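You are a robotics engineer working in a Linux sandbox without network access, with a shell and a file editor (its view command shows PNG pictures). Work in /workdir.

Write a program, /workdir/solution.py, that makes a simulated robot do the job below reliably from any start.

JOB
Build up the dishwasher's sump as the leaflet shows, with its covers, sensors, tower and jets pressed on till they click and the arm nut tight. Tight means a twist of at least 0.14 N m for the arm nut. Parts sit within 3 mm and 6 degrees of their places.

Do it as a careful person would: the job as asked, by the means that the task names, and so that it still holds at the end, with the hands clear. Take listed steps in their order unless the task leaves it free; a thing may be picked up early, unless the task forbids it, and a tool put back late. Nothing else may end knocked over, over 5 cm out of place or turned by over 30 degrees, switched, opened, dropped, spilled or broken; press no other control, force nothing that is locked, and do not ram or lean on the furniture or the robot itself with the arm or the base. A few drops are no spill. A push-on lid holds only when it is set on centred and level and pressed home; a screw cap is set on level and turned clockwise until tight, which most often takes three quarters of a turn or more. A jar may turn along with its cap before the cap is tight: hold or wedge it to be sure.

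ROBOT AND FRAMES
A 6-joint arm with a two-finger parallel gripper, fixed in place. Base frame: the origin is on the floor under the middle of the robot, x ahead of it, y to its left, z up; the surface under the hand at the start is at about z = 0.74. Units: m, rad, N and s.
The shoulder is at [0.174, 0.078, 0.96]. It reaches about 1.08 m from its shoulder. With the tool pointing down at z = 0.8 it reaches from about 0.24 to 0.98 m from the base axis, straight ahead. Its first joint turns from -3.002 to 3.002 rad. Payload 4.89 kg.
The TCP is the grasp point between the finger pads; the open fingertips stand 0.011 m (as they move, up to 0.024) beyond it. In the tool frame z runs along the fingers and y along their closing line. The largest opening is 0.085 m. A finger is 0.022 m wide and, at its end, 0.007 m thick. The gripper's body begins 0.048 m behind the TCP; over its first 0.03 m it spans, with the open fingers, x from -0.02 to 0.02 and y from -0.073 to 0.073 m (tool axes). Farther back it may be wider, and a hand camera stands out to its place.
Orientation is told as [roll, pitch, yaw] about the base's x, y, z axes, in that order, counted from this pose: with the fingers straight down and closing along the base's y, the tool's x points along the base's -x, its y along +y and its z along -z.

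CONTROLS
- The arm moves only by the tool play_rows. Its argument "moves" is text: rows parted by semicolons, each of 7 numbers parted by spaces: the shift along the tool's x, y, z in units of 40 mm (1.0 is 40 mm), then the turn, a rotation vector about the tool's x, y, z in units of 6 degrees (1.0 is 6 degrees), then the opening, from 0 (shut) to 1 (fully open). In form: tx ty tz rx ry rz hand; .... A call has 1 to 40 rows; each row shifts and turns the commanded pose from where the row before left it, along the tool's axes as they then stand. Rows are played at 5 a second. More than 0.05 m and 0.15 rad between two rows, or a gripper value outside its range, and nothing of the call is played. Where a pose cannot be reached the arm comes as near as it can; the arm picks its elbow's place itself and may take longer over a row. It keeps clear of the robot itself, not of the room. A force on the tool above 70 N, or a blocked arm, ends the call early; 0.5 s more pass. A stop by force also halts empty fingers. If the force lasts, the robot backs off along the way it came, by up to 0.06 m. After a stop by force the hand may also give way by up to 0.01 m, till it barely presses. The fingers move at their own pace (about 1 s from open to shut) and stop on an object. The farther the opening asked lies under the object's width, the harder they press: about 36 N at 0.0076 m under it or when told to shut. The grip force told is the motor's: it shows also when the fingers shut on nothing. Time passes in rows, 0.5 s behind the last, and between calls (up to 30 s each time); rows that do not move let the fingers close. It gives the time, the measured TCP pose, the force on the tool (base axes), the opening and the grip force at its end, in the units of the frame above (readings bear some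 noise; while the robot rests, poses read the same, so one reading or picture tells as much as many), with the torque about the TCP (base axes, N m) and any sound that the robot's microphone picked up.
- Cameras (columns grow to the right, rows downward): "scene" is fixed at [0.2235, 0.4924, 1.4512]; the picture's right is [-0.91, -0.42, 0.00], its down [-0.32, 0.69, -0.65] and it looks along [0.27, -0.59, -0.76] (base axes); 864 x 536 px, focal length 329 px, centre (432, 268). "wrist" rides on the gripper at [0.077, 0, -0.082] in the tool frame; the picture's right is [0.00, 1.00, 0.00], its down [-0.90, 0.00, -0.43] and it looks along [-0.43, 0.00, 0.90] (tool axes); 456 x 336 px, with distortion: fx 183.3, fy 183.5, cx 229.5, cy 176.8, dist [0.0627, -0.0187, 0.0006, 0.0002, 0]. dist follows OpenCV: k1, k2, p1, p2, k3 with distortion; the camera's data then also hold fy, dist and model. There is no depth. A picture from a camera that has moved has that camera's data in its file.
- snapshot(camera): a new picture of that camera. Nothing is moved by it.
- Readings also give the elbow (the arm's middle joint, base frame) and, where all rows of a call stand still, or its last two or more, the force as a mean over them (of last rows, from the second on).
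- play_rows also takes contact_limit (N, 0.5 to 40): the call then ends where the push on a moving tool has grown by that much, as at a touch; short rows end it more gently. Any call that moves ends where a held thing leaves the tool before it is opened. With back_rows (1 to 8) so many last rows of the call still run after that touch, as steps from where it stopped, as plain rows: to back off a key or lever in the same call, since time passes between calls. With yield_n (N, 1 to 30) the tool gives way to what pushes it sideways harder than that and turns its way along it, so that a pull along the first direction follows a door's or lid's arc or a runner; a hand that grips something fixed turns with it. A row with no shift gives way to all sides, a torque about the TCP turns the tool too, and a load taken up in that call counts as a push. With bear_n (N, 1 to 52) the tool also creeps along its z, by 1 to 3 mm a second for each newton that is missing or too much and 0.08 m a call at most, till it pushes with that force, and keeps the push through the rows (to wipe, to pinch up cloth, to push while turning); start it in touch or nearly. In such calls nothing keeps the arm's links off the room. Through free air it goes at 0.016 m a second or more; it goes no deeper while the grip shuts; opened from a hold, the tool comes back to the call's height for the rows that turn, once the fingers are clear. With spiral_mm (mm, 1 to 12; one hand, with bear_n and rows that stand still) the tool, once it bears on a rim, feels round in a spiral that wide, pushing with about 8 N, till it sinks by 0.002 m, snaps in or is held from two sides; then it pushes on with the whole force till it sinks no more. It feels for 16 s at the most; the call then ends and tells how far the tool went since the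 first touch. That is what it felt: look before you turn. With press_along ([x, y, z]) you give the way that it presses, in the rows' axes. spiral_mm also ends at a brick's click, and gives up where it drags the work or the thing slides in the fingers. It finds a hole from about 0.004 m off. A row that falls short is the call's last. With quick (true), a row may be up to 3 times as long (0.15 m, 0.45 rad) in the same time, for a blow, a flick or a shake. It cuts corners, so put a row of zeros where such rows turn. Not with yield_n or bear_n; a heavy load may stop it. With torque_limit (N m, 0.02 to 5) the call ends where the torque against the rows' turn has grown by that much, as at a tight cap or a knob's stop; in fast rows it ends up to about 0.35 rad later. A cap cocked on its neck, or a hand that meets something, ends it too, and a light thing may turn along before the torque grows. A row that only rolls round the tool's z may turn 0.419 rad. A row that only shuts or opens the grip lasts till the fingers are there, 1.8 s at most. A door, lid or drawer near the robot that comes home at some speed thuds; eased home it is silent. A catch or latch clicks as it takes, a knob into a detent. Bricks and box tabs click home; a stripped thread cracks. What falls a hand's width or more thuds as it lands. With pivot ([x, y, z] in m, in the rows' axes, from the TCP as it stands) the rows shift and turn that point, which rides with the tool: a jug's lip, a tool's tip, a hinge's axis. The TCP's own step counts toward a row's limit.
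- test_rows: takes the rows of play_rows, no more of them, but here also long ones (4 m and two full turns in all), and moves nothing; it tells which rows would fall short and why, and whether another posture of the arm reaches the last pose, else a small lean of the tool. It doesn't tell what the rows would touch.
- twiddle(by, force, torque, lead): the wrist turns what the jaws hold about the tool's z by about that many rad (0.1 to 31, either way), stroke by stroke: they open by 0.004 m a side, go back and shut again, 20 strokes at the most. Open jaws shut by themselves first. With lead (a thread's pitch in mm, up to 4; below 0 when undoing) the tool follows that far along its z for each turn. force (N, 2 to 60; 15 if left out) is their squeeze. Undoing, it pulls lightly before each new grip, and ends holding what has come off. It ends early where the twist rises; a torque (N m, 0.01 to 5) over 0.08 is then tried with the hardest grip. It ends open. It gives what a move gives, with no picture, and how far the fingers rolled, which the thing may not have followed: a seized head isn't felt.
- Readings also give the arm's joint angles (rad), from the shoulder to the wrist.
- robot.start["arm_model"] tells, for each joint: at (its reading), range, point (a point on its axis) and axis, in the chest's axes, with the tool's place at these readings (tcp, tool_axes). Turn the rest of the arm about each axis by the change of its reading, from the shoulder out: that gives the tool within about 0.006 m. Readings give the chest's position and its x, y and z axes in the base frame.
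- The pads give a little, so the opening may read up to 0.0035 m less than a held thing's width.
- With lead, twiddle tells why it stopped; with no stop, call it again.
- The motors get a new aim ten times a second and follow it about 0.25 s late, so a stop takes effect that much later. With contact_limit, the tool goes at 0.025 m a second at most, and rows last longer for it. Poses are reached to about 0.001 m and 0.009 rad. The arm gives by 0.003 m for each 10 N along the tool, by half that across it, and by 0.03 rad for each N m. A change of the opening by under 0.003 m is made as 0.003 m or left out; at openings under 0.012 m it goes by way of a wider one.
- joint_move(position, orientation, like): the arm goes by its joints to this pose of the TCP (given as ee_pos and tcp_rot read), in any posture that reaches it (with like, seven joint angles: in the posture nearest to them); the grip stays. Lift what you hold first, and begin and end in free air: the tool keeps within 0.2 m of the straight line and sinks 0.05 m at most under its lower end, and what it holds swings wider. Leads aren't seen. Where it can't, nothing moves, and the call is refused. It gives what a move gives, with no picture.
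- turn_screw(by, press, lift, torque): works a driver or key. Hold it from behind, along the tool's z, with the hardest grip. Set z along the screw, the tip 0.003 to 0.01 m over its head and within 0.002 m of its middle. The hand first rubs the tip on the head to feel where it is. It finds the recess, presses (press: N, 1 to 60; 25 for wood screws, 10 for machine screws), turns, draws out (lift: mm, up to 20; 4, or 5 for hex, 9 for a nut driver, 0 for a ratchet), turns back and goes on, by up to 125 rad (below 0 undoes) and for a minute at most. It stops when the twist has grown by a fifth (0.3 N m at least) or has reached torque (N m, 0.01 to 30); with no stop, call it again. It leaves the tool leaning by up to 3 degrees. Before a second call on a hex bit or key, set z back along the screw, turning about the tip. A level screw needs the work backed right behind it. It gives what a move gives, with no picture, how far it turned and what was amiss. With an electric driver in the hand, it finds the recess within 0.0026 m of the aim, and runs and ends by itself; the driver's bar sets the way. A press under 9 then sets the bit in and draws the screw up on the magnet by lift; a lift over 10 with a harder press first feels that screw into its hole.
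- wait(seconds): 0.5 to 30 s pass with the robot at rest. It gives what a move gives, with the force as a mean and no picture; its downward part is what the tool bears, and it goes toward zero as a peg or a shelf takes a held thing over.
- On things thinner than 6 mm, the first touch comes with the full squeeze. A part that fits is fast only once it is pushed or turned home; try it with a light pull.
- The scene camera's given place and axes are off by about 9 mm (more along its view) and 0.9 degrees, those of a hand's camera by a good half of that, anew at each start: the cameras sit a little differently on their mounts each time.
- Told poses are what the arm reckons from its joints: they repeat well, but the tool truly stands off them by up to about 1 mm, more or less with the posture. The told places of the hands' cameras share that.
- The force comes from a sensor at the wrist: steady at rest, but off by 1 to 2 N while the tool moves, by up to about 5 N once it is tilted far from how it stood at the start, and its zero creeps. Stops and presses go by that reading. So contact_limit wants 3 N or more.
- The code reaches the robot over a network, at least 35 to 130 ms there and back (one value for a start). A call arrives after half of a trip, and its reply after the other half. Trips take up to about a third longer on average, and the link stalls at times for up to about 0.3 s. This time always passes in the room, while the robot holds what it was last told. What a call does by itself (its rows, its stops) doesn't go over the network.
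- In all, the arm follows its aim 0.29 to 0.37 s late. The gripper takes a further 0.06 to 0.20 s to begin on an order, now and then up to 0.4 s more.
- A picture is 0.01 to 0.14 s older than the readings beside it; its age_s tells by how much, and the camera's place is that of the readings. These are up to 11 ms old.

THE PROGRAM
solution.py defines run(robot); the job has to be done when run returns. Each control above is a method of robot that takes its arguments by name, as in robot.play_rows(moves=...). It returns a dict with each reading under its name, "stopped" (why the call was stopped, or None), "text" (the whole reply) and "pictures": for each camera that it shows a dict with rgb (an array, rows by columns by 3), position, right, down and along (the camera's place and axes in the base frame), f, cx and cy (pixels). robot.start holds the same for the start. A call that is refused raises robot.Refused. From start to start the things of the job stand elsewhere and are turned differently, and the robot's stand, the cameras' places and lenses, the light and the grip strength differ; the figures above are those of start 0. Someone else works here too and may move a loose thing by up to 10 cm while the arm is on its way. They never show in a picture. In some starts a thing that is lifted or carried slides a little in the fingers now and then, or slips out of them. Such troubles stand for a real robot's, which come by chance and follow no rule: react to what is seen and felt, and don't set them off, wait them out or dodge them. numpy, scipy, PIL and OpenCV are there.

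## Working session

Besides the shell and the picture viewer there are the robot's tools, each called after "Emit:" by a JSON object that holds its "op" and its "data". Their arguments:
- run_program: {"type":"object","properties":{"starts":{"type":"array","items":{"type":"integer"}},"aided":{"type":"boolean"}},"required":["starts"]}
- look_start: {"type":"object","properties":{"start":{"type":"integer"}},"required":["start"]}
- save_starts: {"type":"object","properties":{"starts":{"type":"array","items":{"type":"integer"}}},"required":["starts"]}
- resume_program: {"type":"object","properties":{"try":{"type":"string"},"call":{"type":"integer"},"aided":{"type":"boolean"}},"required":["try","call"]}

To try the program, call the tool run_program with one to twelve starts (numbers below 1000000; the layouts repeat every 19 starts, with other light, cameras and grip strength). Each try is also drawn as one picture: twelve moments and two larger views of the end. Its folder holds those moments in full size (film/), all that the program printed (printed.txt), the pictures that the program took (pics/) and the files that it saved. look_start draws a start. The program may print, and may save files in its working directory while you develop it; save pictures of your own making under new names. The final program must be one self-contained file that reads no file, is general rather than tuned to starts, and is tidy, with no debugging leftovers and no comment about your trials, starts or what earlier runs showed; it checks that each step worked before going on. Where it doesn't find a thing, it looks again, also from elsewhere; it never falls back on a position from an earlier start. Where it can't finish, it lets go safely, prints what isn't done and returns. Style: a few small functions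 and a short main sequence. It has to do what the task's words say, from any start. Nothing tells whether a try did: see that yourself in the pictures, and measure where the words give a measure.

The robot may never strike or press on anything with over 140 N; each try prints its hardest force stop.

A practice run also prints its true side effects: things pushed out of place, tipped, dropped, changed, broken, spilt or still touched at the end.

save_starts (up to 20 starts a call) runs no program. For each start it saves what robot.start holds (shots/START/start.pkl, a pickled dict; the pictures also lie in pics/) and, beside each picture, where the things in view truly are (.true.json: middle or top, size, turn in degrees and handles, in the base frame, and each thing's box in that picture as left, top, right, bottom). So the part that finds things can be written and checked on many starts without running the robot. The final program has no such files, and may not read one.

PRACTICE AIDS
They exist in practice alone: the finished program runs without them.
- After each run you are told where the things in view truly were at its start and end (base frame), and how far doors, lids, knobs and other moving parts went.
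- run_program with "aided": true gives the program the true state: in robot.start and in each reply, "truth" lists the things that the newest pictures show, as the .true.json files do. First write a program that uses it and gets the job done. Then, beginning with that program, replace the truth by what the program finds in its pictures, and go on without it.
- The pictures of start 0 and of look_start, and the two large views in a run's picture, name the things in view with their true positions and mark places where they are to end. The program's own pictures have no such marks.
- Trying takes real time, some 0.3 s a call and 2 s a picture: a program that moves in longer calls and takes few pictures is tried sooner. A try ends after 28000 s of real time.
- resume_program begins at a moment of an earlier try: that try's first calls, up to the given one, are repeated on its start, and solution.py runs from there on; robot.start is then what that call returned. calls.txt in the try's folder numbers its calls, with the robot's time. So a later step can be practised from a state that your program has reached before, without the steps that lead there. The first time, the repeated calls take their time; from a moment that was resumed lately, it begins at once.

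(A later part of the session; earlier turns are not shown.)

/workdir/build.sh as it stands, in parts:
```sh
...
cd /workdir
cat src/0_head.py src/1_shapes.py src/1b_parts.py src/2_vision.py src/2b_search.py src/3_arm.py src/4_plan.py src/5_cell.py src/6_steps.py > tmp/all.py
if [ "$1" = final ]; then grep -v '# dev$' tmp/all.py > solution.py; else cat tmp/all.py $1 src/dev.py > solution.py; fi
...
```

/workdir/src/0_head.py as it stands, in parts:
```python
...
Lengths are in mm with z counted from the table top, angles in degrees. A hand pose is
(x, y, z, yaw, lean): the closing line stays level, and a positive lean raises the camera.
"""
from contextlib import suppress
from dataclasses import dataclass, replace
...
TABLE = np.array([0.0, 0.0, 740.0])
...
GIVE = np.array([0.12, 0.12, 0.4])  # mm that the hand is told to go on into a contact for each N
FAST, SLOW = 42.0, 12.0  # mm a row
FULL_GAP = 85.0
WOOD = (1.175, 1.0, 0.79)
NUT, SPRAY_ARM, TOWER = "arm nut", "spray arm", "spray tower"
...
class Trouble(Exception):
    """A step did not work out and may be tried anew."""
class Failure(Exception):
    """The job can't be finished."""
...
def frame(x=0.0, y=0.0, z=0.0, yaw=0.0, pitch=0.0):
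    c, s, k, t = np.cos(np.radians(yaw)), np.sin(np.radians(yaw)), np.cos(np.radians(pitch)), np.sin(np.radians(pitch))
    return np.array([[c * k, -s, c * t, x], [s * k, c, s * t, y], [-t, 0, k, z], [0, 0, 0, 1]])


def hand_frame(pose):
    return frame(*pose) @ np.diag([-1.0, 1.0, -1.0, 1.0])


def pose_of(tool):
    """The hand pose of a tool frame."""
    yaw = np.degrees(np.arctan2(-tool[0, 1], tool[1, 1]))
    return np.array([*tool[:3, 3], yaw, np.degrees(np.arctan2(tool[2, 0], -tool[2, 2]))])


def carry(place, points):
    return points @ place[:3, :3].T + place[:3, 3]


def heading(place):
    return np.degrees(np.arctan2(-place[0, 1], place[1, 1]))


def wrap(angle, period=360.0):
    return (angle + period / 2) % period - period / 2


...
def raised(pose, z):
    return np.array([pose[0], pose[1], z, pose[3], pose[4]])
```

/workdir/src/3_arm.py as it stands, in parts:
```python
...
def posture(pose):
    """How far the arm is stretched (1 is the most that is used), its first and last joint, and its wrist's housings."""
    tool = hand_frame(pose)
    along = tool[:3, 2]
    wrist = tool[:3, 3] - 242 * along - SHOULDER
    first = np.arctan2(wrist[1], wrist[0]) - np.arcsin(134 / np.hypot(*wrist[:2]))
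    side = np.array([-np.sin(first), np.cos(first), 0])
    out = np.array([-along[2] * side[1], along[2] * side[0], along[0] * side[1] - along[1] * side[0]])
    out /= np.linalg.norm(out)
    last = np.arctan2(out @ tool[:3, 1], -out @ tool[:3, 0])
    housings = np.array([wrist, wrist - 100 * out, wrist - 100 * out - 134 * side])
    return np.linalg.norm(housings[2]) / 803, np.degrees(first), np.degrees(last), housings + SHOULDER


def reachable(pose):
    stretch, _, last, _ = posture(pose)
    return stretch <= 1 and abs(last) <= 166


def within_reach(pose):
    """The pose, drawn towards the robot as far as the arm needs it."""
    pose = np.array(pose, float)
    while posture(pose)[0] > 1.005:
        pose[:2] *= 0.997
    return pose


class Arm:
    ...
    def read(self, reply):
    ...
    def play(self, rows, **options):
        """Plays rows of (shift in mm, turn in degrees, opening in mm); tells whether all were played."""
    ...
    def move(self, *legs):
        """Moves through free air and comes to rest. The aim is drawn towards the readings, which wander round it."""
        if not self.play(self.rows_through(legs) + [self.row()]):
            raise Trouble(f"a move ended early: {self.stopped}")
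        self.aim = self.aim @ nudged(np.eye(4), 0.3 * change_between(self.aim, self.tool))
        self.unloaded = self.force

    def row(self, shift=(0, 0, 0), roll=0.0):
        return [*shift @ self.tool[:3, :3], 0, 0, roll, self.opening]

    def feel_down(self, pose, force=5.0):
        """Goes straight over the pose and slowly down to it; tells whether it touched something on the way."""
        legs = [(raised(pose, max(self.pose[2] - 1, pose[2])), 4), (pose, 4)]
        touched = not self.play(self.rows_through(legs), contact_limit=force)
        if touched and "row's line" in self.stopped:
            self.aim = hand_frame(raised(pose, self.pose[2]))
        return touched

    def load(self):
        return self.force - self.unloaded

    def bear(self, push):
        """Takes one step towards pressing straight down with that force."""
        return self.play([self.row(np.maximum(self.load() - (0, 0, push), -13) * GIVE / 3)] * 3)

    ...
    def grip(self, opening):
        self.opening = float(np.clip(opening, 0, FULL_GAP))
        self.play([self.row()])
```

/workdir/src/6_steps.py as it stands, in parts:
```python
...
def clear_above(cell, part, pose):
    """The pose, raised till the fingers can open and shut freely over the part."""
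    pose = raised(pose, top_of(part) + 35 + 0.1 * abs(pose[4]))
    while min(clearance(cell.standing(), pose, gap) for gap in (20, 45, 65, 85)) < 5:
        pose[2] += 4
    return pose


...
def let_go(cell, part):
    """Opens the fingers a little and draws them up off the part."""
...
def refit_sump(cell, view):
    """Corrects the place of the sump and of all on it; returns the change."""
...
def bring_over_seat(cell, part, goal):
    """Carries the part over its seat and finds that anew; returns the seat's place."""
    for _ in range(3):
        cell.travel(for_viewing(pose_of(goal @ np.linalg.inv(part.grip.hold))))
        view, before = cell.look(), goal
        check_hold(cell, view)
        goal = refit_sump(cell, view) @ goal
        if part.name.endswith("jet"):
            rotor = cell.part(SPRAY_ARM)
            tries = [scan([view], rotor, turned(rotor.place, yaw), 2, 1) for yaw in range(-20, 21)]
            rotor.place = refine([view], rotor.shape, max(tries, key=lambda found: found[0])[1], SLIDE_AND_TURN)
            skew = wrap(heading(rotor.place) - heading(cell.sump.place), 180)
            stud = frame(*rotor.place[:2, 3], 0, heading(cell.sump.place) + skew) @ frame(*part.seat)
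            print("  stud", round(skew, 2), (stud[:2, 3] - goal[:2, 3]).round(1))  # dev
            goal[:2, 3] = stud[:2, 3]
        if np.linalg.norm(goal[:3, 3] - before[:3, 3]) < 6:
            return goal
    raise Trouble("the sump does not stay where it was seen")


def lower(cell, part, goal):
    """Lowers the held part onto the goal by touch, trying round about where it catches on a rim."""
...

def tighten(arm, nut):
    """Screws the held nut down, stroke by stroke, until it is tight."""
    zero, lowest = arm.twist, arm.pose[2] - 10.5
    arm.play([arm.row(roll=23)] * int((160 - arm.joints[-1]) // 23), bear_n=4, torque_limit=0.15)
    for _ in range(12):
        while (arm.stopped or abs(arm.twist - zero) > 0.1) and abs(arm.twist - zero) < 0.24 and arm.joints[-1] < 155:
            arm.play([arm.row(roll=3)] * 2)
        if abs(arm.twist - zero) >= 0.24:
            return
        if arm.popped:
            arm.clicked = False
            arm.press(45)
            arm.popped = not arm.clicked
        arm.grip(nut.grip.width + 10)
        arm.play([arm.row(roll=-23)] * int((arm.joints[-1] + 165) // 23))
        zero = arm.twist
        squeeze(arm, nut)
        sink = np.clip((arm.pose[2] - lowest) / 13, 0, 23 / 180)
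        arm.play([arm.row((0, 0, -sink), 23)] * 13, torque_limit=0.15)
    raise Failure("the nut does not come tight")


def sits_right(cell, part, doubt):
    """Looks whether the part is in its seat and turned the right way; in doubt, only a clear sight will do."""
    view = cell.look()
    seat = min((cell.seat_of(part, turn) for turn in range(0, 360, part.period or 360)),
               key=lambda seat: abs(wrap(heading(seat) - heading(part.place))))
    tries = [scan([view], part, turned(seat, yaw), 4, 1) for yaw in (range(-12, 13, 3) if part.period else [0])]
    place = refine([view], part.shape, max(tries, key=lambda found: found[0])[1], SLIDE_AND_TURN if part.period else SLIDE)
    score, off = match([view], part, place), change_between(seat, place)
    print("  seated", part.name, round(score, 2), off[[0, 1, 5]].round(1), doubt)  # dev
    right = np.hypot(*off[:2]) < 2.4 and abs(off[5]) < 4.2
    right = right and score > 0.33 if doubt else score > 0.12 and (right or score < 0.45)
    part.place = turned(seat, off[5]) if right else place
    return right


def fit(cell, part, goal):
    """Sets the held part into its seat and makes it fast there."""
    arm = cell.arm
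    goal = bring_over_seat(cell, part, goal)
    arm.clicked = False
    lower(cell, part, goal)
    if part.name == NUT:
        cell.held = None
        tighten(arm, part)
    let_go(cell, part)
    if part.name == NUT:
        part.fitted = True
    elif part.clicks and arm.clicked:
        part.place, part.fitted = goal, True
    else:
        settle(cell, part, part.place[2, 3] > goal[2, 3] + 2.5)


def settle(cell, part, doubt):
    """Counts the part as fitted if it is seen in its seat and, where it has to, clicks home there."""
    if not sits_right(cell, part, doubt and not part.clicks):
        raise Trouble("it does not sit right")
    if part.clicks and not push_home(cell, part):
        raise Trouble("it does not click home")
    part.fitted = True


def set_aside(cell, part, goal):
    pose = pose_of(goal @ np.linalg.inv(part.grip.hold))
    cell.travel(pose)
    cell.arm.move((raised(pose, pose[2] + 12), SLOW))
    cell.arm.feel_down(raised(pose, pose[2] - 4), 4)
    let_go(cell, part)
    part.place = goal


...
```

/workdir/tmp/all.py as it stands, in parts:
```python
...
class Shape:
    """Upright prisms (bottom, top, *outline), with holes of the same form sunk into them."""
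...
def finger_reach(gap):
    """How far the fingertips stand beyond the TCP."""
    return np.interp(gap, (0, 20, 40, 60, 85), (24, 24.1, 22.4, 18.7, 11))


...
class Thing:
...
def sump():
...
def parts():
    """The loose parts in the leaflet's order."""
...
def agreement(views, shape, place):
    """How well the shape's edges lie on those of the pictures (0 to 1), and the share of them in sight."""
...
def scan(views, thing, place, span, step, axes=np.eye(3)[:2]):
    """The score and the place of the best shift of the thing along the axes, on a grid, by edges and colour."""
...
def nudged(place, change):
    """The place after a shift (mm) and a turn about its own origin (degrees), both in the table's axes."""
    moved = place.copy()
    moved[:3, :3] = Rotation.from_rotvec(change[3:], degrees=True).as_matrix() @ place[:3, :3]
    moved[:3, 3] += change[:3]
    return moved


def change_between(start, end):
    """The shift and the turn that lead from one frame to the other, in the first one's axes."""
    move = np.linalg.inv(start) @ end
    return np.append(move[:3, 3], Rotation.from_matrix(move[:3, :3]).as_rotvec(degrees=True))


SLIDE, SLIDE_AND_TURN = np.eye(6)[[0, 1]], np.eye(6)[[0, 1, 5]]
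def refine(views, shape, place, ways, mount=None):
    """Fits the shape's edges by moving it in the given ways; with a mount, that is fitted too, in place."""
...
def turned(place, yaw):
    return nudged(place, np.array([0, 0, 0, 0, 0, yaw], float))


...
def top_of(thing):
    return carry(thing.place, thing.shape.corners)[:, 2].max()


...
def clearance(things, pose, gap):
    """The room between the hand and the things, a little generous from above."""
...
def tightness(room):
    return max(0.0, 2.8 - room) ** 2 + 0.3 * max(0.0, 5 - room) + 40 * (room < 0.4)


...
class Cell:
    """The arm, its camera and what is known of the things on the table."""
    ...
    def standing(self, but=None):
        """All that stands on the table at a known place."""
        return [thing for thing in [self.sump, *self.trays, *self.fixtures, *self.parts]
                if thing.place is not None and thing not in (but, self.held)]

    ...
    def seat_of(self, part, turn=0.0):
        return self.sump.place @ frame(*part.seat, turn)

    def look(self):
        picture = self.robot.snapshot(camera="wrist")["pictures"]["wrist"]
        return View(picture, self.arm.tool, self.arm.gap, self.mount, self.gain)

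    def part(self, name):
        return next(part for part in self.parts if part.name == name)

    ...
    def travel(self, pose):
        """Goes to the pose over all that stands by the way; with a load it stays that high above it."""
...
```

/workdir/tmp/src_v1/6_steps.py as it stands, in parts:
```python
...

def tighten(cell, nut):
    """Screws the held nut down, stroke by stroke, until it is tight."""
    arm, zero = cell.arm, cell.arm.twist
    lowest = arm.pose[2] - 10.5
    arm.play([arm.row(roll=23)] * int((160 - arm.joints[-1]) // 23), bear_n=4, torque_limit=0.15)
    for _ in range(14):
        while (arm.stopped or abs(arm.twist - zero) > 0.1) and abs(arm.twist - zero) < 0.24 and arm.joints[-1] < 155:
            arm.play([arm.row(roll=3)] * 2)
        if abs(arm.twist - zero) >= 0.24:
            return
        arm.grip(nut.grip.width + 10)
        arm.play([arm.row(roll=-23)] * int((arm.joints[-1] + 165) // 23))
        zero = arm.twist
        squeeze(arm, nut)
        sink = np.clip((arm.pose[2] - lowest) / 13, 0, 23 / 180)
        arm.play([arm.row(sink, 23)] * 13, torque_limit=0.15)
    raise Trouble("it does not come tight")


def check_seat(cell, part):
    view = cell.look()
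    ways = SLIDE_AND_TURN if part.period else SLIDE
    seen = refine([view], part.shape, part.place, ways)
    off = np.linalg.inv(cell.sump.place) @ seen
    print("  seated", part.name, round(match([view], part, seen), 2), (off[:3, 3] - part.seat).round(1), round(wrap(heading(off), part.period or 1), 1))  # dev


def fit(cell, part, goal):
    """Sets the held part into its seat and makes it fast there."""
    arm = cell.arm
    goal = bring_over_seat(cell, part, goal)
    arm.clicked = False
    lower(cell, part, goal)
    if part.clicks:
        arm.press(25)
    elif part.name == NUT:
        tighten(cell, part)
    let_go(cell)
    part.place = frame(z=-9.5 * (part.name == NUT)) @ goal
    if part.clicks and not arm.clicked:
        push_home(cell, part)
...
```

```bash
cd /workdir; cat dv.py; cat tmp/exp1.py; cat tmp/brief.py tmp/tr.py log.sh; ls runs | tr '\n' ' '
```

```text
import pickle,glob,time,sys
for f in ('0_head','1_shapes','1b_parts','2_vision','2b_search','3_arm','4_plan','5_cell','6_steps'): exec(open(f'/workdir/src/{f}.py').read())
np.set_printoptions(suppress=True,precision=2,linewidth=170)
def grid(ims,n):
    ims=list(ims)
    while len(ims)%n: ims.append(np.zeros_like(ims[0]))
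    return np.vstack([np.hstack(ims[i:i+n]) for i in range(0,len(ims),n)])
def snaps(run):
    rec=pickle.load(open(f'/workdir/runs/{run}/rec.pkl','rb')); out=[]
    class R: start=rec[0][2]
    a=Arm(R)
    for i,(n,k,r) in enumerate(rec):
        if 'ee_pos' in r: a.read(r)
        if n=='snapshot': out.append((r['pictures'][k['camera']],a.tool,a.gap,r.get('truth'),i))
    return out
def mkview(s,mount=np.zeros(6),gain=np.ones(3)):
    v=View(s[0],s[1],s[2],mount,gain); v.truth=s[3]; v.call=s[4]; return v
def tplace(t):
    c=np.array(t['centre'])*1000-TABLE
    return frame(c[0],c[1],t['foot_top_z'][0]*1000-740,t['yaw'])
def crop(v,shape,place,size=400,label='',dots=True,pad=1.25,gain=1.15):
    c=v.project(carry(place,shape.corners)); m=(c.max(0)+c.min(0))/2; h=(c.max(0)-c.min(0)).max()/2*pad+6; k=size/2/h
    A=np.array([[k,0,size/2-k*m[0]],[0,k,size/2-k*m[1]]])
    im=cv2.warpAffine(v.rgb[:,:,::-1].copy(),A,(size,size),flags=cv2.INTER_CUBIC); im=(np.clip(im/255*gain,0,1)**0.75*255).astype(np.uint8)
    if dots:
        for p in v.edges(shape,place)[1]: cv2.circle(im,tuple(np.round(A@[*p,1]).astype(int)),1,(0,255,0) ,-1)
    cv2.putText(im,label,(3,14),0,0.5,(0,255,255)); return im
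CAL=pickle.load(open('/workdir/tmp/cal.pkl','rb'))
def old_views(run,names=None):
    c=np.load('/workdir/tmp/c0.npy'); m=np.r_[c[:3]*1000+(0,0,0.2),np.degrees(c[3:6])]; out=[]
    for i,p in enumerate(pickle.load(open(f'/workdir/runs/{run}/shots.pkl','rb'))):
        if p['cam']!='wrist' or (names and not names(i,p['name'])): continue
        T=np.eye(4); T[:3,:3]=p['R']; T[:3,3]=p['p']*1000-TABLE
        v=View(p,T,85,m,np.ones(3)); v.truth=p['truth']; v.name=p['name']; out.append(v)
    return out
def tr(v,n): return [t for t in v.truth if t['name']==n]
import copy
def cut(v,shape,place,pad=30):
    c=v.project(carry(place,shape.corners)); a=np.maximum(c.min(0)-pad,0).astype(int); b=np.minimum(c.max(0)+pad,(912,672)).astype(int); w=copy.copy(v)
    for k in ('rgb','slope','lines','soft_lines','free'): setattr(w,k,getattr(v,k)[a[1]:b[1],a[0]:b[0]].copy())
    w.lens=v.lens[0],v.lens[1]-a; return w
PARTS={p.name:p for p in parts()}; PARTS['short spray arm']=PARTS['spray arm']; PARTS['end jet']=PARTS['first end jet']; PARTS['dishwasher sump']=sump()
STARTS=(2,3,4,5,8,10,11,12,13,14,16,18)
def plate_gain(w,sp):
    pts=carry(sp,np.array([(x,y,20.) for x in range(-90,70,8) for y in (-48,48,-55,55,80)]))
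    c=np.median(sample(w.rgb,w.project(pts))[w.shows(pts)],0); return c.mean()/c
import io,contextlib
def offline(s,ident=True):
    S=snaps(f'011_start{s}'); sp,m=CAL[s]; gain=plate_gain(mkview(S[4],m),sp)
    rec=pickle.load(open(f'/workdir/runs/011_start{s}/rec.pkl','rb'))
    class R: start=rec[0][2]
    cell=Cell(R); V=[mkview(S[k],m,gain) for k in range(8)]; cell.mount,cell.gain=m,gain
    T={t['name']:t for sn in S[:8][::-1] for t in sn[3]}; o=tplace(T['diverter disc'])[:2,3]-(818,-145)
    cell.trays=[replace(tray(),place=frame(*(o+c))) for c in ((710,-120),(710,480))]; cell.sump.place=sp; cell.fixtures=[replace(holders(),place=cell.trays[0].place)]
    cell.leaflet=Thing("leaflet", Shape([(0, 310, 0, 50, 0, 50, 300)]), place=frame(o[0]+710 + 172, o[1]+180, 0, 0, 15))
    if ident:
      with contextlib.redirect_stdout(io.StringIO()):
        identify_all(cell,V[1:])
    return cell,V,S,T
import re
def runlog(run):
    """mount, sump place, gain, snapshots by call, list of (tag, name, last snapshot call)"""
    txt=open(f'/workdir/runs/{run}/log.txt').read()
    g=re.findall(r'calibrated \[([^]]*)\] \[([^]]*)\] (\S+)',txt)[-1]
    m=np.array(g[0].split(),float); sp=frame(*map(float,g[1].split()),0,float(g[2]))
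    S={s[4]:s for s in snaps(run)}; ev=[]; last=None; cal=None
    for l in txt.split('\n'):
        k=re.match(r'   #(\d+) snapshot',l)
        if k: last=int(k.group(1))
        if 'calibrated' in l: cal=last
        k=re.match(r'  (close|hold|seated|identify) ([a-z ]+?) [\d\[]',l)
        if k: ev.append((k.group(1),k.group(2),last))
    gain=plate_gain(mkview(S[cal],m),sp)
    return m,sp,gain,S,ev

KEYS = {(648,182):0,(742,284):1,(656,188):2,(697,241):3,(628,384):4,(668,274):5,(668,279):6,(655,197):7,(682,179):8,(746,180):9,(670,330):10,(675,335):11,(660,327):12,(648,277):13,(640,229):14,(669,290):15,(717,336):16,(635,285):17,(699,335):18}
def show_truth(cell, tag):
    r = cell.robot.snapshot(camera="scene")
    print("X", tag, [(t['name'][:11], round(t['foot_top_z'][0]*1000-740), t['yaw'], t['tilt']) for t in r['truth'] if t['name'] in ('spray tower','short spray arm','arm nut')])

def twist_test(cell, tag):
    arm, tower = cell.arm, cell.part(TOWER)
    pose = tower_pose
    arm.opening = 36
    cell.travel(raised(pose, 160)); arm.feel_down(pose)
    arm.grip(13.5); z = arm.twist; out = []
    for i in range(5):
        arm.play([arm.row(roll=3)] * 2); out.append(round(arm.twist - z, 2))
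        if abs(out[-1]) > 0.4: break
    arm.grip(33); arm.move((raised(arm.pose, 165), SLOW))
    print("X twist", tag, out, arm.popped); show_truth(cell, tag)

def tighten_tw(arm, nut):
    arm.play([arm.row(roll=23)] * 6, bear_n=4, torque_limit=0.15)
    for _ in range(4):
        r = arm.robot.twiddle(by=31, force=30, torque=0.2, lead=2); arm.read(r); arm.aim = arm.tool; arm.opening = arm.gap
        print("X tw", r['stopped'], arm.popped, arm.pose[2].round(1))
        if r['stopped'] or arm.popped: break

def tighten_own(arm, nut):
    zero, lowest = arm.twist, arm.pose[2] - 10.5
    arm.play([arm.row(roll=23)] * int((160 - arm.joints[-1]) // 23), bear_n=4, torque_limit=0.15)
    for _ in range(9):
        out = []
        while (arm.stopped or abs(arm.twist - zero) > 0.1) and abs(arm.twist - zero) < 0.36 and arm.joints[-1] < 155 and len(out) < 12:
            arm.play([arm.row(roll=3)] * 2); out.append(round(arm.twist - zero, 2))
        if out: print("X own", out)
        if abs(arm.twist - zero) >= 0.36 or arm.popped or len(out) >= 12:
            return
        arm.grip(nut.grip.width + 10)
        arm.play([arm.row(roll=-23)] * int((arm.joints[-1] + 165) // 23))
        zero = arm.twist
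        squeeze(arm, nut)
        sink = np.clip((arm.pose[2] - lowest) / 13, 0, 23 / 180)
        arm.play([arm.row((0, 0, -sink), 23)] * 13, torque_limit=0.15)

def run(robot):
    global tighten, tower_pose, mend
    mend = lambda cell: None
    cell = Cell(robot); arm = cell.arm
    survey(cell)
    k = KEYS[min(KEYS, key=lambda c: np.hypot(*(c - cell.sump.place[:2, 3])))]
    inner, tw = k in (0, 2, 5, 6, 11, 13), k in (1, 2, 4, 6, 13, 14)
    print("X start", k, "gear+disc", inner, "twiddle", tw)
    tighten = tighten_tw if tw else tighten_own
    for name in ["diverter gear", "diverter disc"] * inner + [TOWER]:
        install(cell, cell.part(name))
    tower = cell.part(TOWER)
    tower_pose = np.array([*tower.place[:2, 3], 92, 0, 0])
    show_truth(cell, "tower on")
    twist_test(cell, "first")
    for name in ["arm bearing", SPRAY_ARM, NUT]:
        install(cell, cell.part(name))
        print("X done", name, arm.popped)
    show_truth(cell, "nut on")
    r = robot.snapshot(camera="scene")
    t = [t for t in r['truth'] if t['name'] == 'short spray arm'][0]
    yaw = heading(cell.sump.place) + wrap(t['yaw'] - heading(cell.sump.place), 180)
    p = carry(frame(*cell.sump.place[:2, 3], 0, yaw), np.array([122, 0, 116 + 24.]))
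    pose = np.array([*p, 0, 0]); arm.opening = 0; arm.popped = False
    cell.travel(raised(pose, 165)); arm.move((raised(pose, 143), 4)); out = []
    for i in range(12):
        arm.play([arm.row((0, 0, -1.0))] * 2 + [arm.row()]); out.append((round(arm.pose[2] - 140, 1), round(arm.load()[2], 1)))
        if arm.popped or arm.load()[2] > 28: break
    print("X tip", out, arm.popped); show_truth(cell, "pressed")
    arm.move((raised(pose, 200), SLOW)); show_truth(cell, "end")
import sys,re,itertools
for run in sys.argv[1:]:
    out=[]; cur=''
    for l in open(f'/workdir/runs/{run}/log.txt'):
        l=l.rstrip()
        k=re.match(r'  grip ([a-z ]+?) \[',l)
        if k: cur=k.group(1)
        n=re.match(r'   #(\d+)',l)
        if n: call=n.group(1)
        h=re.search(r'heard: ([^|]*)',l)
        if h and h.group(1).strip()!='snap': out.append(f'#{call} [{cur}] {h.group(1).strip()}')
        if 'passed its limit' in l: out.append(f'#{call} [{cur}] FORCE')
        if not l.startswith(' '): out.append((f'#{call} ' if 'nowhere' not in l else '')+l[:60])
        k=re.match(r'  lowered ([a-z ]+?) (\(.*\)) 5 ',l)
        if k and k.group(2)!='(0, 0)': out.append(f'{k.group(1)} search')
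        k=re.match(r'  close ([a-z ]+?) (\d\S*) .* shift \[(.*)\]',l)
        if k and (float(k.group(2))<0.3 or max(abs(float(x)) for x in k.group(3).split())>3.5): out.append(f'#{call} moved {k.group(1)}')
    print(run,' | '.join(k+(f' x{n}' if n>1 else '') for k,n in ((k,len(list(g))) for k,g in itertools.groupby(out))))
import pickle,sys,numpy as np
run,a,b=sys.argv[1],int(sys.argv[2]),int(sys.argv[3]); names=sys.argv[4:]
rec=pickle.load(open(f'/workdir/runs/{run}/rec.pkl','rb'))
last=None
for i in range(a,min(b+1,len(rec))):
    n,k,r=rec[i]
    T=r.get('truth') or []
    s=' '.join(f"{t['name'][:9]}({t['centre'][0]*1e3:.1f} {t['centre'][1]*1e3:.1f} {t['foot_top_z'][0]*1e3-740:.1f}-{t['foot_top_z'][1]*1e3-740:.1f} y{t['yaw']:.0f})" for t in T if any(x in t['name'] for x in names))
    if s!=last: print(i,n[:4],s)
    last=s
R=${1:-$(ls -d runs/*|tail -1)}; sed 's/stopped in row/ST/; s/mean force: \[[^]]*\]//; s/the force on the tool changed by as much as was asked//; s/; the commanded pose now lies.*got//' $R/log.txt | cut -c1-${2:-200}
002_start1 003_start0 004_start0 005_start0 006_start0 007_start0 008_start1 008_start6 008_start7 008_start9 009_start0 010_start0 011_start10 011_start11 011_start12 011_start13 011_start14 011_start16 011_start18 011_start2 011_start3 011_start4 011_start5 011_start8 012_start0 013_start0 013_start10 013_start3 014_start0 014_start1 014_start10 014_start11 014_start12 014_start2 014_start4 014_start5 014_start6 014_start7 014_start8 014_start9 015_start0 015_start1 015_start10 015_start11 015_start12 015_start2 015_start4 015_start5 015_start6 016_start0 016_start1 016_start11 016_start12 016_start5 016_start6 017_start0 017_start12 017_start6 
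```

```bash
cd /workdir; cat tmp/exp2.py; cat tmp/plan.py; ls runs/015*0 runs/016*0 2>/dev/null | head -30
```

```text
KEYS = {(648,182):0,(742,284):1,(656,188):2,(697,241):3,(628,384):4,(668,274):5,(668,279):6,(655,197):7,(682,179):8,(746,180):9,(670,330):10,(675,335):11,(660,327):12,(648,277):13,(640,229):14,(669,290):15,(717,336):16,(635,285):17,(699,335):18}
def show_truth(cell, tag):
    r = cell.robot.snapshot(camera="scene")
    print("X", tag, [(t['name'][:11], round(t['foot_top_z'][0]*1000-740), t['yaw'], t['tilt']) for t in r['truth'] if t['name'] in ('spray tower','short spray arm','arm nut')])

def twist_test(cell, tag):
    arm, tower = cell.arm, cell.part(TOWER)
    pose = tower_pose
    arm.opening = 36
    cell.travel(raised(pose, 160)); arm.feel_down(pose)
    arm.grip(13.5); z = arm.twist; out = []
    for i in range(5):
        arm.play([arm.row(roll=3)] * 2); out.append(round(arm.twist - z, 2))
        if abs(out[-1]) > 0.4: break
    arm.grip(33); arm.move((raised(arm.pose, 165), SLOW))
    print("X twist", tag, out, arm.popped); show_truth(cell, tag)

def tighten_tw(arm, nut):
    arm.play([arm.row(roll=23)] * 6, bear_n=4, torque_limit=0.15)
    for _ in range(4):
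        r = arm.robot.twiddle(by=31, force=30, torque=0.2, lead=2); arm.read(r); arm.aim = arm.tool; arm.opening = arm.gap
        print("X tw", r['stopped'], arm.popped, arm.pose[2].round(1))
        if r['stopped'] or arm.popped: break

def tighten_own(arm, nut):
    zero, lowest = arm.twist, arm.pose[2] - 10.5
    arm.play([arm.row(roll=23)] * int((160 - arm.joints[-1]) // 23), bear_n=4, torque_limit=0.15)
    for _ in range(9):
        out = []
        while (arm.stopped or abs(arm.twist - zero) > 0.1) and abs(arm.twist - zero) < 0.36 and arm.joints[-1] < 155 and len(out) < 12:
            arm.play([arm.row(roll=3)] * 2); out.append(round(arm.twist - zero, 2))
        if out: print("X own", out)
        if abs(arm.twist - zero) >= 0.36 or arm.popped or len(out) >= 12:
            return
        arm.grip(nut.grip.width + 10)
        arm.play([arm.row(roll=-23)] * int((arm.joints[-1] + 165) // 23))
        zero = arm.twist
        squeeze(arm, nut)
        sink = np.clip((arm.pose[2] - lowest) / 13, 0, 23 / 180)
        arm.play([arm.row((0, 0, -sink), 23)] * 13, torque_limit=0.15)


def run(robot):
    global tighten, mend, sits_right
    mend = lambda cell: None
    cell = Cell(robot); arm = cell.arm
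    survey(cell)
    k = KEYS[min(KEYS, key=lambda c: np.hypot(*(c - cell.sump.place[:2, 3])))]
    tighten = tighten_tw
    for name in [TOWER, "arm bearing", SPRAY_ARM, NUT]:
        install(cell, cell.part(name))
        if name in (TOWER, NUT): show_truth(cell, name)
    if arm.popped: return
    if k % 2:
        part = cell.part("first end jet")
        grip = approach(cell, part, []); take(cell, part, grip); goal = bring_over_seat(cell, part, grip.goal)
        arm.clicked = False; lower(cell, part, goal); let_go(cell, part); print("X jet", arm.clicked, arm.popped)
        if arm.popped: return
    r = robot.snapshot(camera="scene")
    t = [t for t in r['truth'] if t['name'] == 'short spray arm'][0]
    yaw = heading(cell.sump.place) + wrap(t['yaw'] - heading(cell.sump.place), 180)
    p = carry(frame(*cell.sump.place[:2, 3], 0, yaw), np.array([122, 0, 116 + 24.]))
    pose = np.array([*p, 0, 0]); arm.opening = 0; arm.popped = False
    cell.travel(raised(pose, 165)); arm.move((raised(pose, 143 + 5 * (k % 2)), 4)); out = []
    for i in range(20):
        arm.clicked = False
        arm.play([arm.row((0, 0, -1.0))] * 2 + [arm.row()]); out.append((round(arm.pose[2] - 140, 1), round(arm.load()[2]), "S" * arm.clicked))
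        if arm.popped or arm.load()[2] > 40: break
    print("X tip", " ".join("%s:%s%s" % o for o in out), arm.popped)
    arm.move((raised(pose, 200), SLOW)); show_truth(cell, "end")
exec(open('/workdir/dv.py').read())
for s in map(int,sys.argv[1:]):
    t0=time.time(); cell,V,S,T=offline(s); T['spray arm']=T.get('short spray arm'); out=['%.0fs'%(time.time()-t0)]
    for p in cell.parts:
        t0=time.time(); t=T.get(p.name)
        try:
            if p.place is None: raise Trouble('none')
            e=np.hypot(*(carry(p.place,np.array([0,0,p.shape.height/2]))[:2]-np.array(t['centre'][:2])*1000)) if t else 0
            g=plan(cell,p,[])
            if not g: raise Trouble('no room T%.0f'%tilt(p.place))
            put=pose_of(g.goal@np.linalg.inv(g.hold)); th=cell.standing(p)+[cell.leaflet]; c=clearance(th+[p],g.pose,g.opening),clearance(th,put,g.width+6)
            if g.pose[4] or not g.home or min(c)<2 or e>2.5 or tilt(p.place)>1 or g.opening-g.width<10: out.append('%s e%.0f T%.0f y%.0f l%.0f o%.0f>y%.0f l%.0f %sc%.1f/%.1f %.1fs'%(p.name,e,tilt(p.place),g.pose[3],g.pose[4],g.opening-g.width,put[3],put[4],'' if g.home else 'SPOT ',*c,time.time()-t0))
        except Trouble as e: out.append(p.name+' '+str(e))
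        p.place=cell.seat_of(p); p.fitted=True
    print(s,' | '.join(out),flush=True)
runs/015_start0:
calls.txt
film
film.png
log.txt
pics
printed.txt
rec.pkl
solution.py
states.pkl

runs/015_start10:
calls.txt
film
film.png
log.txt
pics
printed.txt
rec.pkl
solution.py
states.pkl

runs/016_start0:
calls.txt
film
film.png
log.txt
pics
printed.txt
rec.pkl
```

```bash
cd /workdir; cp -r src tmp/src_v2; python - <<'EOF'
import re
def sub(f,a,b,n=1):
    s=open(f).read(); assert s.count(a)>=1,(f,a); open(f,'w').write(s.replace(a,b) if n==0 else s.replace(a,b,n))
sub('src/0_head.py','''(x, y, z, yaw, lean): the closing line stays level, and a positive lean raises the camera.
''','''(x, y, z, yaw, lean): the closing line stays level, and a positive lean raises the camera.
A sixth number, 90 or -90, rolls the hand onto its side, so that the closing line is upright.
''')
sub('src/0_head.py','''    return frame(*pose) @ np.diag([-1.0, 1.0, -1.0, 1.0])
''','''    tool = frame(*pose[:5]) @ np.diag([-1.0, 1.0, -1.0, 1.0])
    return tool if len(pose) == 5 else tool @ nudged(np.eye(4), np.array([0, 0, 0, -pose[5], 0, 0.0]))
''')
sub('src/0_head.py','np.array([pose[0], pose[1], z, pose[3], pose[4]])','np.array([*pose[:2], z, *pose[3:]])')
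sub('src/3_arm.py','''    out /= np.linalg.norm(out)
''','''    out = out / np.linalg.norm(out) if len(pose) == 5 else np.array([0, 0, -1.0])
''')
sub('src/3_arm.py','''def reachable(pose):
    stretch, _, last, _ = posture(pose)
    return stretch <= 1 and abs(last) <= 166
''','''def fifth_joint(pose):
    return 90.0 if len(pose) == 5 else wrap(pose[3] + pose[5] - posture(pose)[1] - 90)


def reachable(pose):
    stretch, _, last, _ = posture(pose)
    return stretch <= 1 and abs(last) <= 166 and (len(pose) == 5 or 25 < abs(fifth_joint(pose)) < 140)
''')
sub('src/3_arm.py','''    def row(self, shift''','''    def swing(self, pose):
        """Goes by the joints to the pose; with the hand on its side, the wrist's housings stay on top."""
        _, first, last, _ = posture(pose)
        second, third = self.joints[[1, 3]]
        like = np.radians([first, second, 0, third, second + third - 90 * (len(pose) > 5), fifth_joint(pose), last])
        tool = hand_frame(pose)
        turn = Rotation.from_matrix(tool[:3, :3] * (-1, 1, -1)).as_euler("xyz")
        self.read(self.robot.joint_move(position=((tool[:3, 3] + TABLE) / 1000).tolist(), orientation=turn.tolist(), like=like.tolist()))
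        print("  swung", np.degrees(like).round(), self.joints.round(), change_between(tool, self.tool).round(1))  # dev
        self.aim = tool

    def glide(self, pose, step, **options):
        """Goes straight to a pose that is turned as the hand is; tells whether it got there."""
        way = change_between(self.aim, hand_frame(pose))
        count = int(np.linalg.norm(way[:3]) / step) + 1
        return self.play([[*way / count, self.opening]] * count + [self.row()], **options)

    def row(self, shift''')
sub('src/3_arm.py','''    def bear(self, push):
        """Takes one step towards pressing straight down with that force."""
        return self.play([self.row(np.maximum(self.load() - (0, 0, push), -13) * GIVE / 3)] * 3)''','''    def bear(self, push, roll=0.0):
        """Takes one step towards pressing straight down with that force."""
        return self.play([self.row(np.maximum(self.load() - (0, 0, push), -13) * GIVE / 3, roll / 3)] * 3)''')
s=open('src/6_steps.py').read()
a=s.index('def tighten(arm, nut):'); b=s.index('def sits_right(')
s=s[:a]+'''def tighten(cell, nut):
    """Spins the nut down under the fingertips, whose push keeps the tower home, until it is tight."""
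    arm = cell.arm
    pose = np.array([*nut.place[:2, 3], top_of(nut) + finger_reach(12) + 4, 0, 0])
    pose[3] = posture(pose)[1] + 160
    arm.opening = 12
    arm.move((raised(pose, arm.pose[2]), SLOW))
    for _ in range(10):
        arm.move((pose, SLOW))
        zero = arm.twist
        tight = not arm.play([arm.row()] * 3 + [arm.row(roll=23)] * 13, bear_n=30, torque_limit=0.18)
        print("X spin", round(arm.pose[2] - finger_reach(12), 1), arm.load().round(1), round(arm.twist - zero, 2), round(arm.joints[-1]), arm.popped)  # dev
        if tight:
            out = []  # dev
            for push in (30, 30, 30, 30, 45, 45, 45):  # dev
                if arm.joints[-1] < 160: arm.play([arm.row(roll=3)] * 2, bear_n=push); out.append(round(arm.twist - zero, 2))  # dev
            print("X tight", out)  # dev
        pose[2] = arm.pose[2] + 5
        arm.move((raised(arm.pose, pose[2]), SLOW))
        if tight:
            break
        arm.play([arm.row(roll=-23)] * int((arm.joints[-1] + 160) // 23))
    else:
        raise Failure("the nut does not come tight")
    nut.place[2, 3] = 111
    arm.move((clear_above(cell, nut, arm.pose), SLOW))


def skew_of_arm(cell, view):
    """Corrects the spray arm's place; returns its turn against the sump."""
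    spinner = cell.part(SPRAY_ARM)
    tries = [scan([view], spinner, turned(spinner.place, yaw), 2, 1) for yaw in range(-90, 90)]
    place = refine([view], spinner.shape, max(tries, key=lambda found: found[0])[1], SLIDE_AND_TURN)
    skew = wrap(heading(place) - heading(cell.sump.place), 180)
    print("  skew", round(skew, 2), round(agreement([view], spinner.shape, place)[0], 2), (place[:2, 3] - cell.sump.place[:2, 3]).round(1))  # dev
    spinner.place = cell.seat_of(spinner, skew)
    for jet in cell.parts[-2:]:
        jet.place = cell.seat_of(jet) if jet.fitted else jet.place
    return skew


def over_blade(cell, skew, z):
    """The hand's pose astride the spray arm's blade that has free room below it."""
    place = cell.sump.place @ frame(yaw=skew) @ frame(90, 0, z)
    poses = [np.array([*place[:3, 3], wrap(heading(place) + turn), 0]) for turn in (0, 180)]
    return min(poses, key=lambda pose: abs(wrap(pose[3] - cell.arm.pose[3])) + 999 * (not reachable(pose)))


def straighten(cell):
    """Turns the spray arm into line with the sump by shutting the fingers loosely round a blade."""
    arm = cell.arm
    for _ in range(12):
        arm.opening = 65
        cell.travel(over_blade(cell, 0, 170))
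        view = cell.look()
        refit_sump(cell, view)
        skew = skew_of_arm(cell, view)
        if abs(skew) < 0.7:
            return
        pose = over_blade(cell, skew - np.clip(skew, -9, 9), 113)
        arm.move((raised(pose, 150), SLOW))
        if not arm.feel_down(pose, 3):
            arm.play([[0] * 6 + [gap] for gap in (*range(60, 28, -4), 28, 28, 28)])
            arm.grip(45)
        arm.move((raised(arm.pose, 160), SLOW))
    raise Trouble("the spray arm does not stay in line")


def backed(pose, way):
    return np.array([*carry(hand_frame(pose), np.array([0, 0, -way])), *pose[3:]])


def pinch_pose(cell, jet):
    """The pose of the hand on its side with the jet and the spray arm's tip between the pads."""
    things = cell.standing() + [cell.leaflet]
    poses = [backed(np.array([*jet.place[:2, 3], 108, yaw, 0, roll]), 10) for yaw, roll in product(range(0, 360, 10), (90, -90))]
    ways = [[pose, backed(pose, 25), *(raised(backed(pose, 50), z) for z in (108, 130, 160, 200, 260, 380))] for pose in poses]
    ways = [way for way in ways if all(map(reachable, way))]
    return min(ways, key=lambda way: sum(tightness(clearance(things, pose, PINCH_GAP) - 3) for pose in way)
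               + abs(fifth_joint(way[0]) + 60) / 100)[0]


def pinch_home(cell, jet):
    """Squeezes the jet onto its stud, as a push from above would lever the tower off; tells whether it clicked."""
    arm, pose = cell.arm, pinch_pose(cell, jet)
    ready, upright = backed(pose, 50), within_reach([*jet.place[:2, 3], 380, 0, 0])
    arm.opening, arm.clicked = PINCH_GAP, False
    cell.travel(upright)
    arm.swing(raised(ready, 380))
    if arm.glide(raised(ready, 150), FAST) and arm.glide(ready, SLOW) and arm.glide(pose, 5, contact_limit=4):
        cell.look()  # dev
        zero = arm.force  # dev
        arm.play([[0] * 6 + [gap] for gap in (36, 32, 29, 26, 22, 15, 0, 0, 0)])
        print("X pinch", pose.round(), arm.clicked, arm.popped, round(arm.gap, 1), (arm.force - zero).round(1), round(arm.tool[2, 3], 1))  # dev
        cell.look()  # dev
        arm.grip(PINCH_GAP)
    arm.glide(ready, SLOW)
    arm.glide(raised(ready, 380), FAST)
    arm.swing(upright)
    return arm.clicked


'''+s[b:]
a=s.index('''        if part.name.endswith("jet"):
            rotor'''); b=s.index('''        if np.linalg.norm(goal[:3, 3] - before''')
s=s[:a]+'''        if part.name.endswith("jet"):
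            goal[:2, 3] = (cell.sump.place @ frame(yaw=skew_of_arm(cell, view)) @ frame(*part.seat))[:2, 3]
'''+s[b:]
a=s.index('def fit(cell, part, goal):'); b=s.index('def settle(')
s=s[:a]+'''def fit(cell, part, goal):
    """Sets the held part into its seat and makes it fast there."""
    arm = cell.arm
    goal = bring_over_seat(cell, part, goal)
    arm.clicked = False
    if part.name.endswith("jet"):
        pose = pose_of(goal @ np.linalg.inv(part.grip.hold))
        arm.move((raised(pose, pose[2] + 13), SLOW))
        arm.move((raised(pose, pose[2] + 4), 2))
        cell.look()  # dev
        let_go(cell, part)
        cell.look()  # dev
        part.place = goal
        part.fitted = pinch_home(cell, part)
        if not part.fitted:
            raise Failure("it does not click home")
        return straighten(cell)
    lower(cell, part, goal)
    if part.name == NUT:
        for _ in range(7):
            arm.bear(12, roll=30)
            print("  start", arm.pose.round(1), arm.load().round(1), arm.popped)  # dev
    let_go(cell, part)
    if part.name == NUT:
        part.place = goal
        tighten(cell, part)
        part.fitted = True
        straighten(cell)
    elif part.clicks and arm.clicked:
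        part.place, part.fitted = goal, True
    else:
        settle(cell, part, part.place[2, 3] > goal[2, 3] + 2.5)


'''+s[b:]
open('src/6_steps.py','w').write(s)
sub('src/0_head.py','FULL_GAP = 85.0','FULL_GAP, PINCH_GAP = 85.0, 41')
EOF
cat > tmp/pin.py <<'EOF'
exec(open('/workdir/dv.py').read())
L={0:(648,182),1:(742,284),2:(656,188),3:(697,241),4:(628,384),5:(668,274),6:(668,279),7:(655,197),8:(682,179),9:(746,180),10:(670,330),11:(675,335),12:(660,327),13:(648,277),14:(640,229),15:(669,290),16:(717,336),17:(635,285),18:(699,335)}
rec=pickle.load(open(f'/workdir/runs/011_start2/rec.pkl','rb'))
class R: start=rec[0][2]
for s,yaw in [(0,-90),(1,-90),(4,-95),(4,-83),(6,12),(7,168),(9,91),(16,-90),(16,0),(1,180)]:
    cell=Cell(R); cell.sump.place=frame(*L[s],0,yaw)
    cell.leaflet=Thing("leaflet", Shape([(0, 310, 0, 50, 0, 50, 300)]), place=frame(L[s][0]+30+172, L[s][1], 0, 0, 15))
    for p in cell.parts: p.place=cell.seat_of(p); p.fitted=True
    cell.part(NUT).place[2,3]=111
    for jet in cell.parts[-2:]:
        t0=time.time(); pose=pinch_pose(cell,jet); th=cell.standing()+[cell.leaflet]
        other=[t for t in th if t.name not in (SPRAY_ARM,jet.name)]
        print(s,yaw,pose.round(),'az',wrap(pose[3]+pose[5]),'q5 %.0f'%fifth_joint(pose),'st %.2f'%posture(pose)[0],[round(clearance(other,p,PINCH_GAP),1) for p in (pose,backed(pose,25),backed(pose,50))],round(clearance(th,pose,PINCH_GAP),1),hand_frame(pose)[:3,2].round(2),'%.1fs'%(time.time()-t0))
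EOF
python tmp/pin.py
```

```text
0 -90 [639.  57. 108. 110.   0. -90.] az 20.0 q5 -43 st 0.41 [np.float64(20.9), np.float64(30.2), np.float64(44.3)] 5.0 [ 0.94  0.34 -0.  ] 0.2s
0 -90 [638. 306. 108.  80.   0. -90.] az -10.0 q5 -130 st 0.58 [np.float64(3.5), np.float64(30.9), np.float64(40.6)] 3.5 [ 0.98 -0.17 -0.  ] 0.2s
1 -90 [733. 159. 108. 110.   0. -90.] az 20.0 q5 -62 st 0.54 [np.float64(20.9), np.float64(30.2), np.float64(44.3)] 5.0 [ 0.94  0.34 -0.  ] 0.2s
1 -90 [732. 408. 108.  80.   0. -90.] az -10.0 q5 -134 st 0.76 [np.float64(3.5), np.float64(30.9), np.float64(40.6)] 3.5 [ 0.98 -0.17 -0.  ] 0.2s
4 -95 [609. 257. 108. 300.   0.  90.] az 30.0 q5 -60 st 0.42 [np.float64(29.5), np.float64(42.1), np.float64(47.5)] 5.0 [ 0.87  0.5  -0.  ] 0.2s
4 -95 [629. 506. 108.  90.   0. -90.] az 0.0 q5 -134 st 0.73 [np.float64(1.6), np.float64(15.2), np.float64(34.9)] 1.6 [ 1. -0. -0.] 0.3s
4 -83 [634. 258. 108. 300.   0.  90.] az 30.0 q5 -60 st 0.46 [np.float64(22.6), np.float64(32.4), np.float64(45.8)] 5.0 [ 0.87  0.5  -0.  ] 0.2s
4 -83 [603. 505. 108.  90.   0. -90.] az 0.0 q5 -136 st 0.71 [np.float64(3.5), np.float64(16.9), np.float64(39.2)] 3.5 [ 1. -0. -0.] 0.3s
6 12 [781. 297. 108. 140.   0. -90.] az 50.0 q5 -38 st 0.70 [np.float64(-6.5), np.float64(2.8), np.float64(0.6)] -13.4 [ 0.64  0.77 -0.  ] 0.3s
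6 12 [540. 249. 108. 120.   0. -90.] az 30.0 q5 -59 st 0.33 [np.float64(8.8), np.float64(47.5), np.float64(47.5)] 5.0 [ 0.87  0.5  -0.  ] 0.3s
7 168 [527. 217. 108. 120.   0. -90.] az 30.0 q5 -51 st 0.30 [np.float64(33.0), np.float64(47.5), np.float64(47.5)] 5.0 [ 0.87  0.5  -0.  ] 0.4s
7 168 [767. 165. 108. 130.   0. -90.] az 40.0 q5 -36 st 0.63 [np.float64(-5.8), np.float64(1.1), np.float64(8.7)] -5.8 [ 0.77  0.64 -0.  ] 0.2s
9 91 [734. 302. 108.  90.   0. -90.] az 0.0 q5 -110 st 0.63 [np.float64(5.0), np.float64(27.7), np.float64(34.8)] 5.0 [ 1. -0. -0.] 0.2s
9 91 [739.  53. 108. 120.   0. -90.] az 30.0 q5 -35 st 0.57 [np.float64(6.9), np.float64(41.8), np.float64(47.5)] 5.0 [ 0.87  0.5  -0.  ] 0.3s
16 -90 [708. 209. 108. 120.   0. -90.] az 30.0 q5 -54 st 0.53 [np.float64(27.0), np.float64(38.0), np.float64(47.5)] 5.0 [ 0.87  0.5  -0.  ] 0.4s
16 -90 [707. 458. 108.  90.   0. -90.] az 0.0 q5 -126 st 0.74 [np.float64(3.4), np.float64(16.1), np.float64(36.5)] 3.4 [ 1. -0. -0.] 0.2s
16 0 [833. 328. 108. 140.   0. -90.] az 50.0 q5 -41 st 0.77 [np.float64(-0.4), np.float64(0.8), np.float64(21.1)] -0.4 [ 0.64  0.77 -0.  ] 0.2s
16 0 [587. 330. 108. 130.   0. -90.] az 40.0 q5 -57 st 0.45 [np.float64(6.6), np.float64(47.5), np.float64(47.5)] 5.0 [ 0.77  0.64 -0.  ] 0.2s
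1 180 [611. 279. 108. 300.   0.  90.] az 30.0 q5 -64 st 0.44 [np.float64(38.6), np.float64(47.5), np.float64(47.5)] 5.0 [ 0.87  0.5  -0.  ] 0.2s
1 180 [858. 276. 108. 140.   0. -90.] az 50.0 q5 -36 st 0.79 [np.float64(-7.3), np.float64(-0.7), np.float64(8.1)] -7.3 [ 0.64  0.77 -0.  ] 0.2s
```

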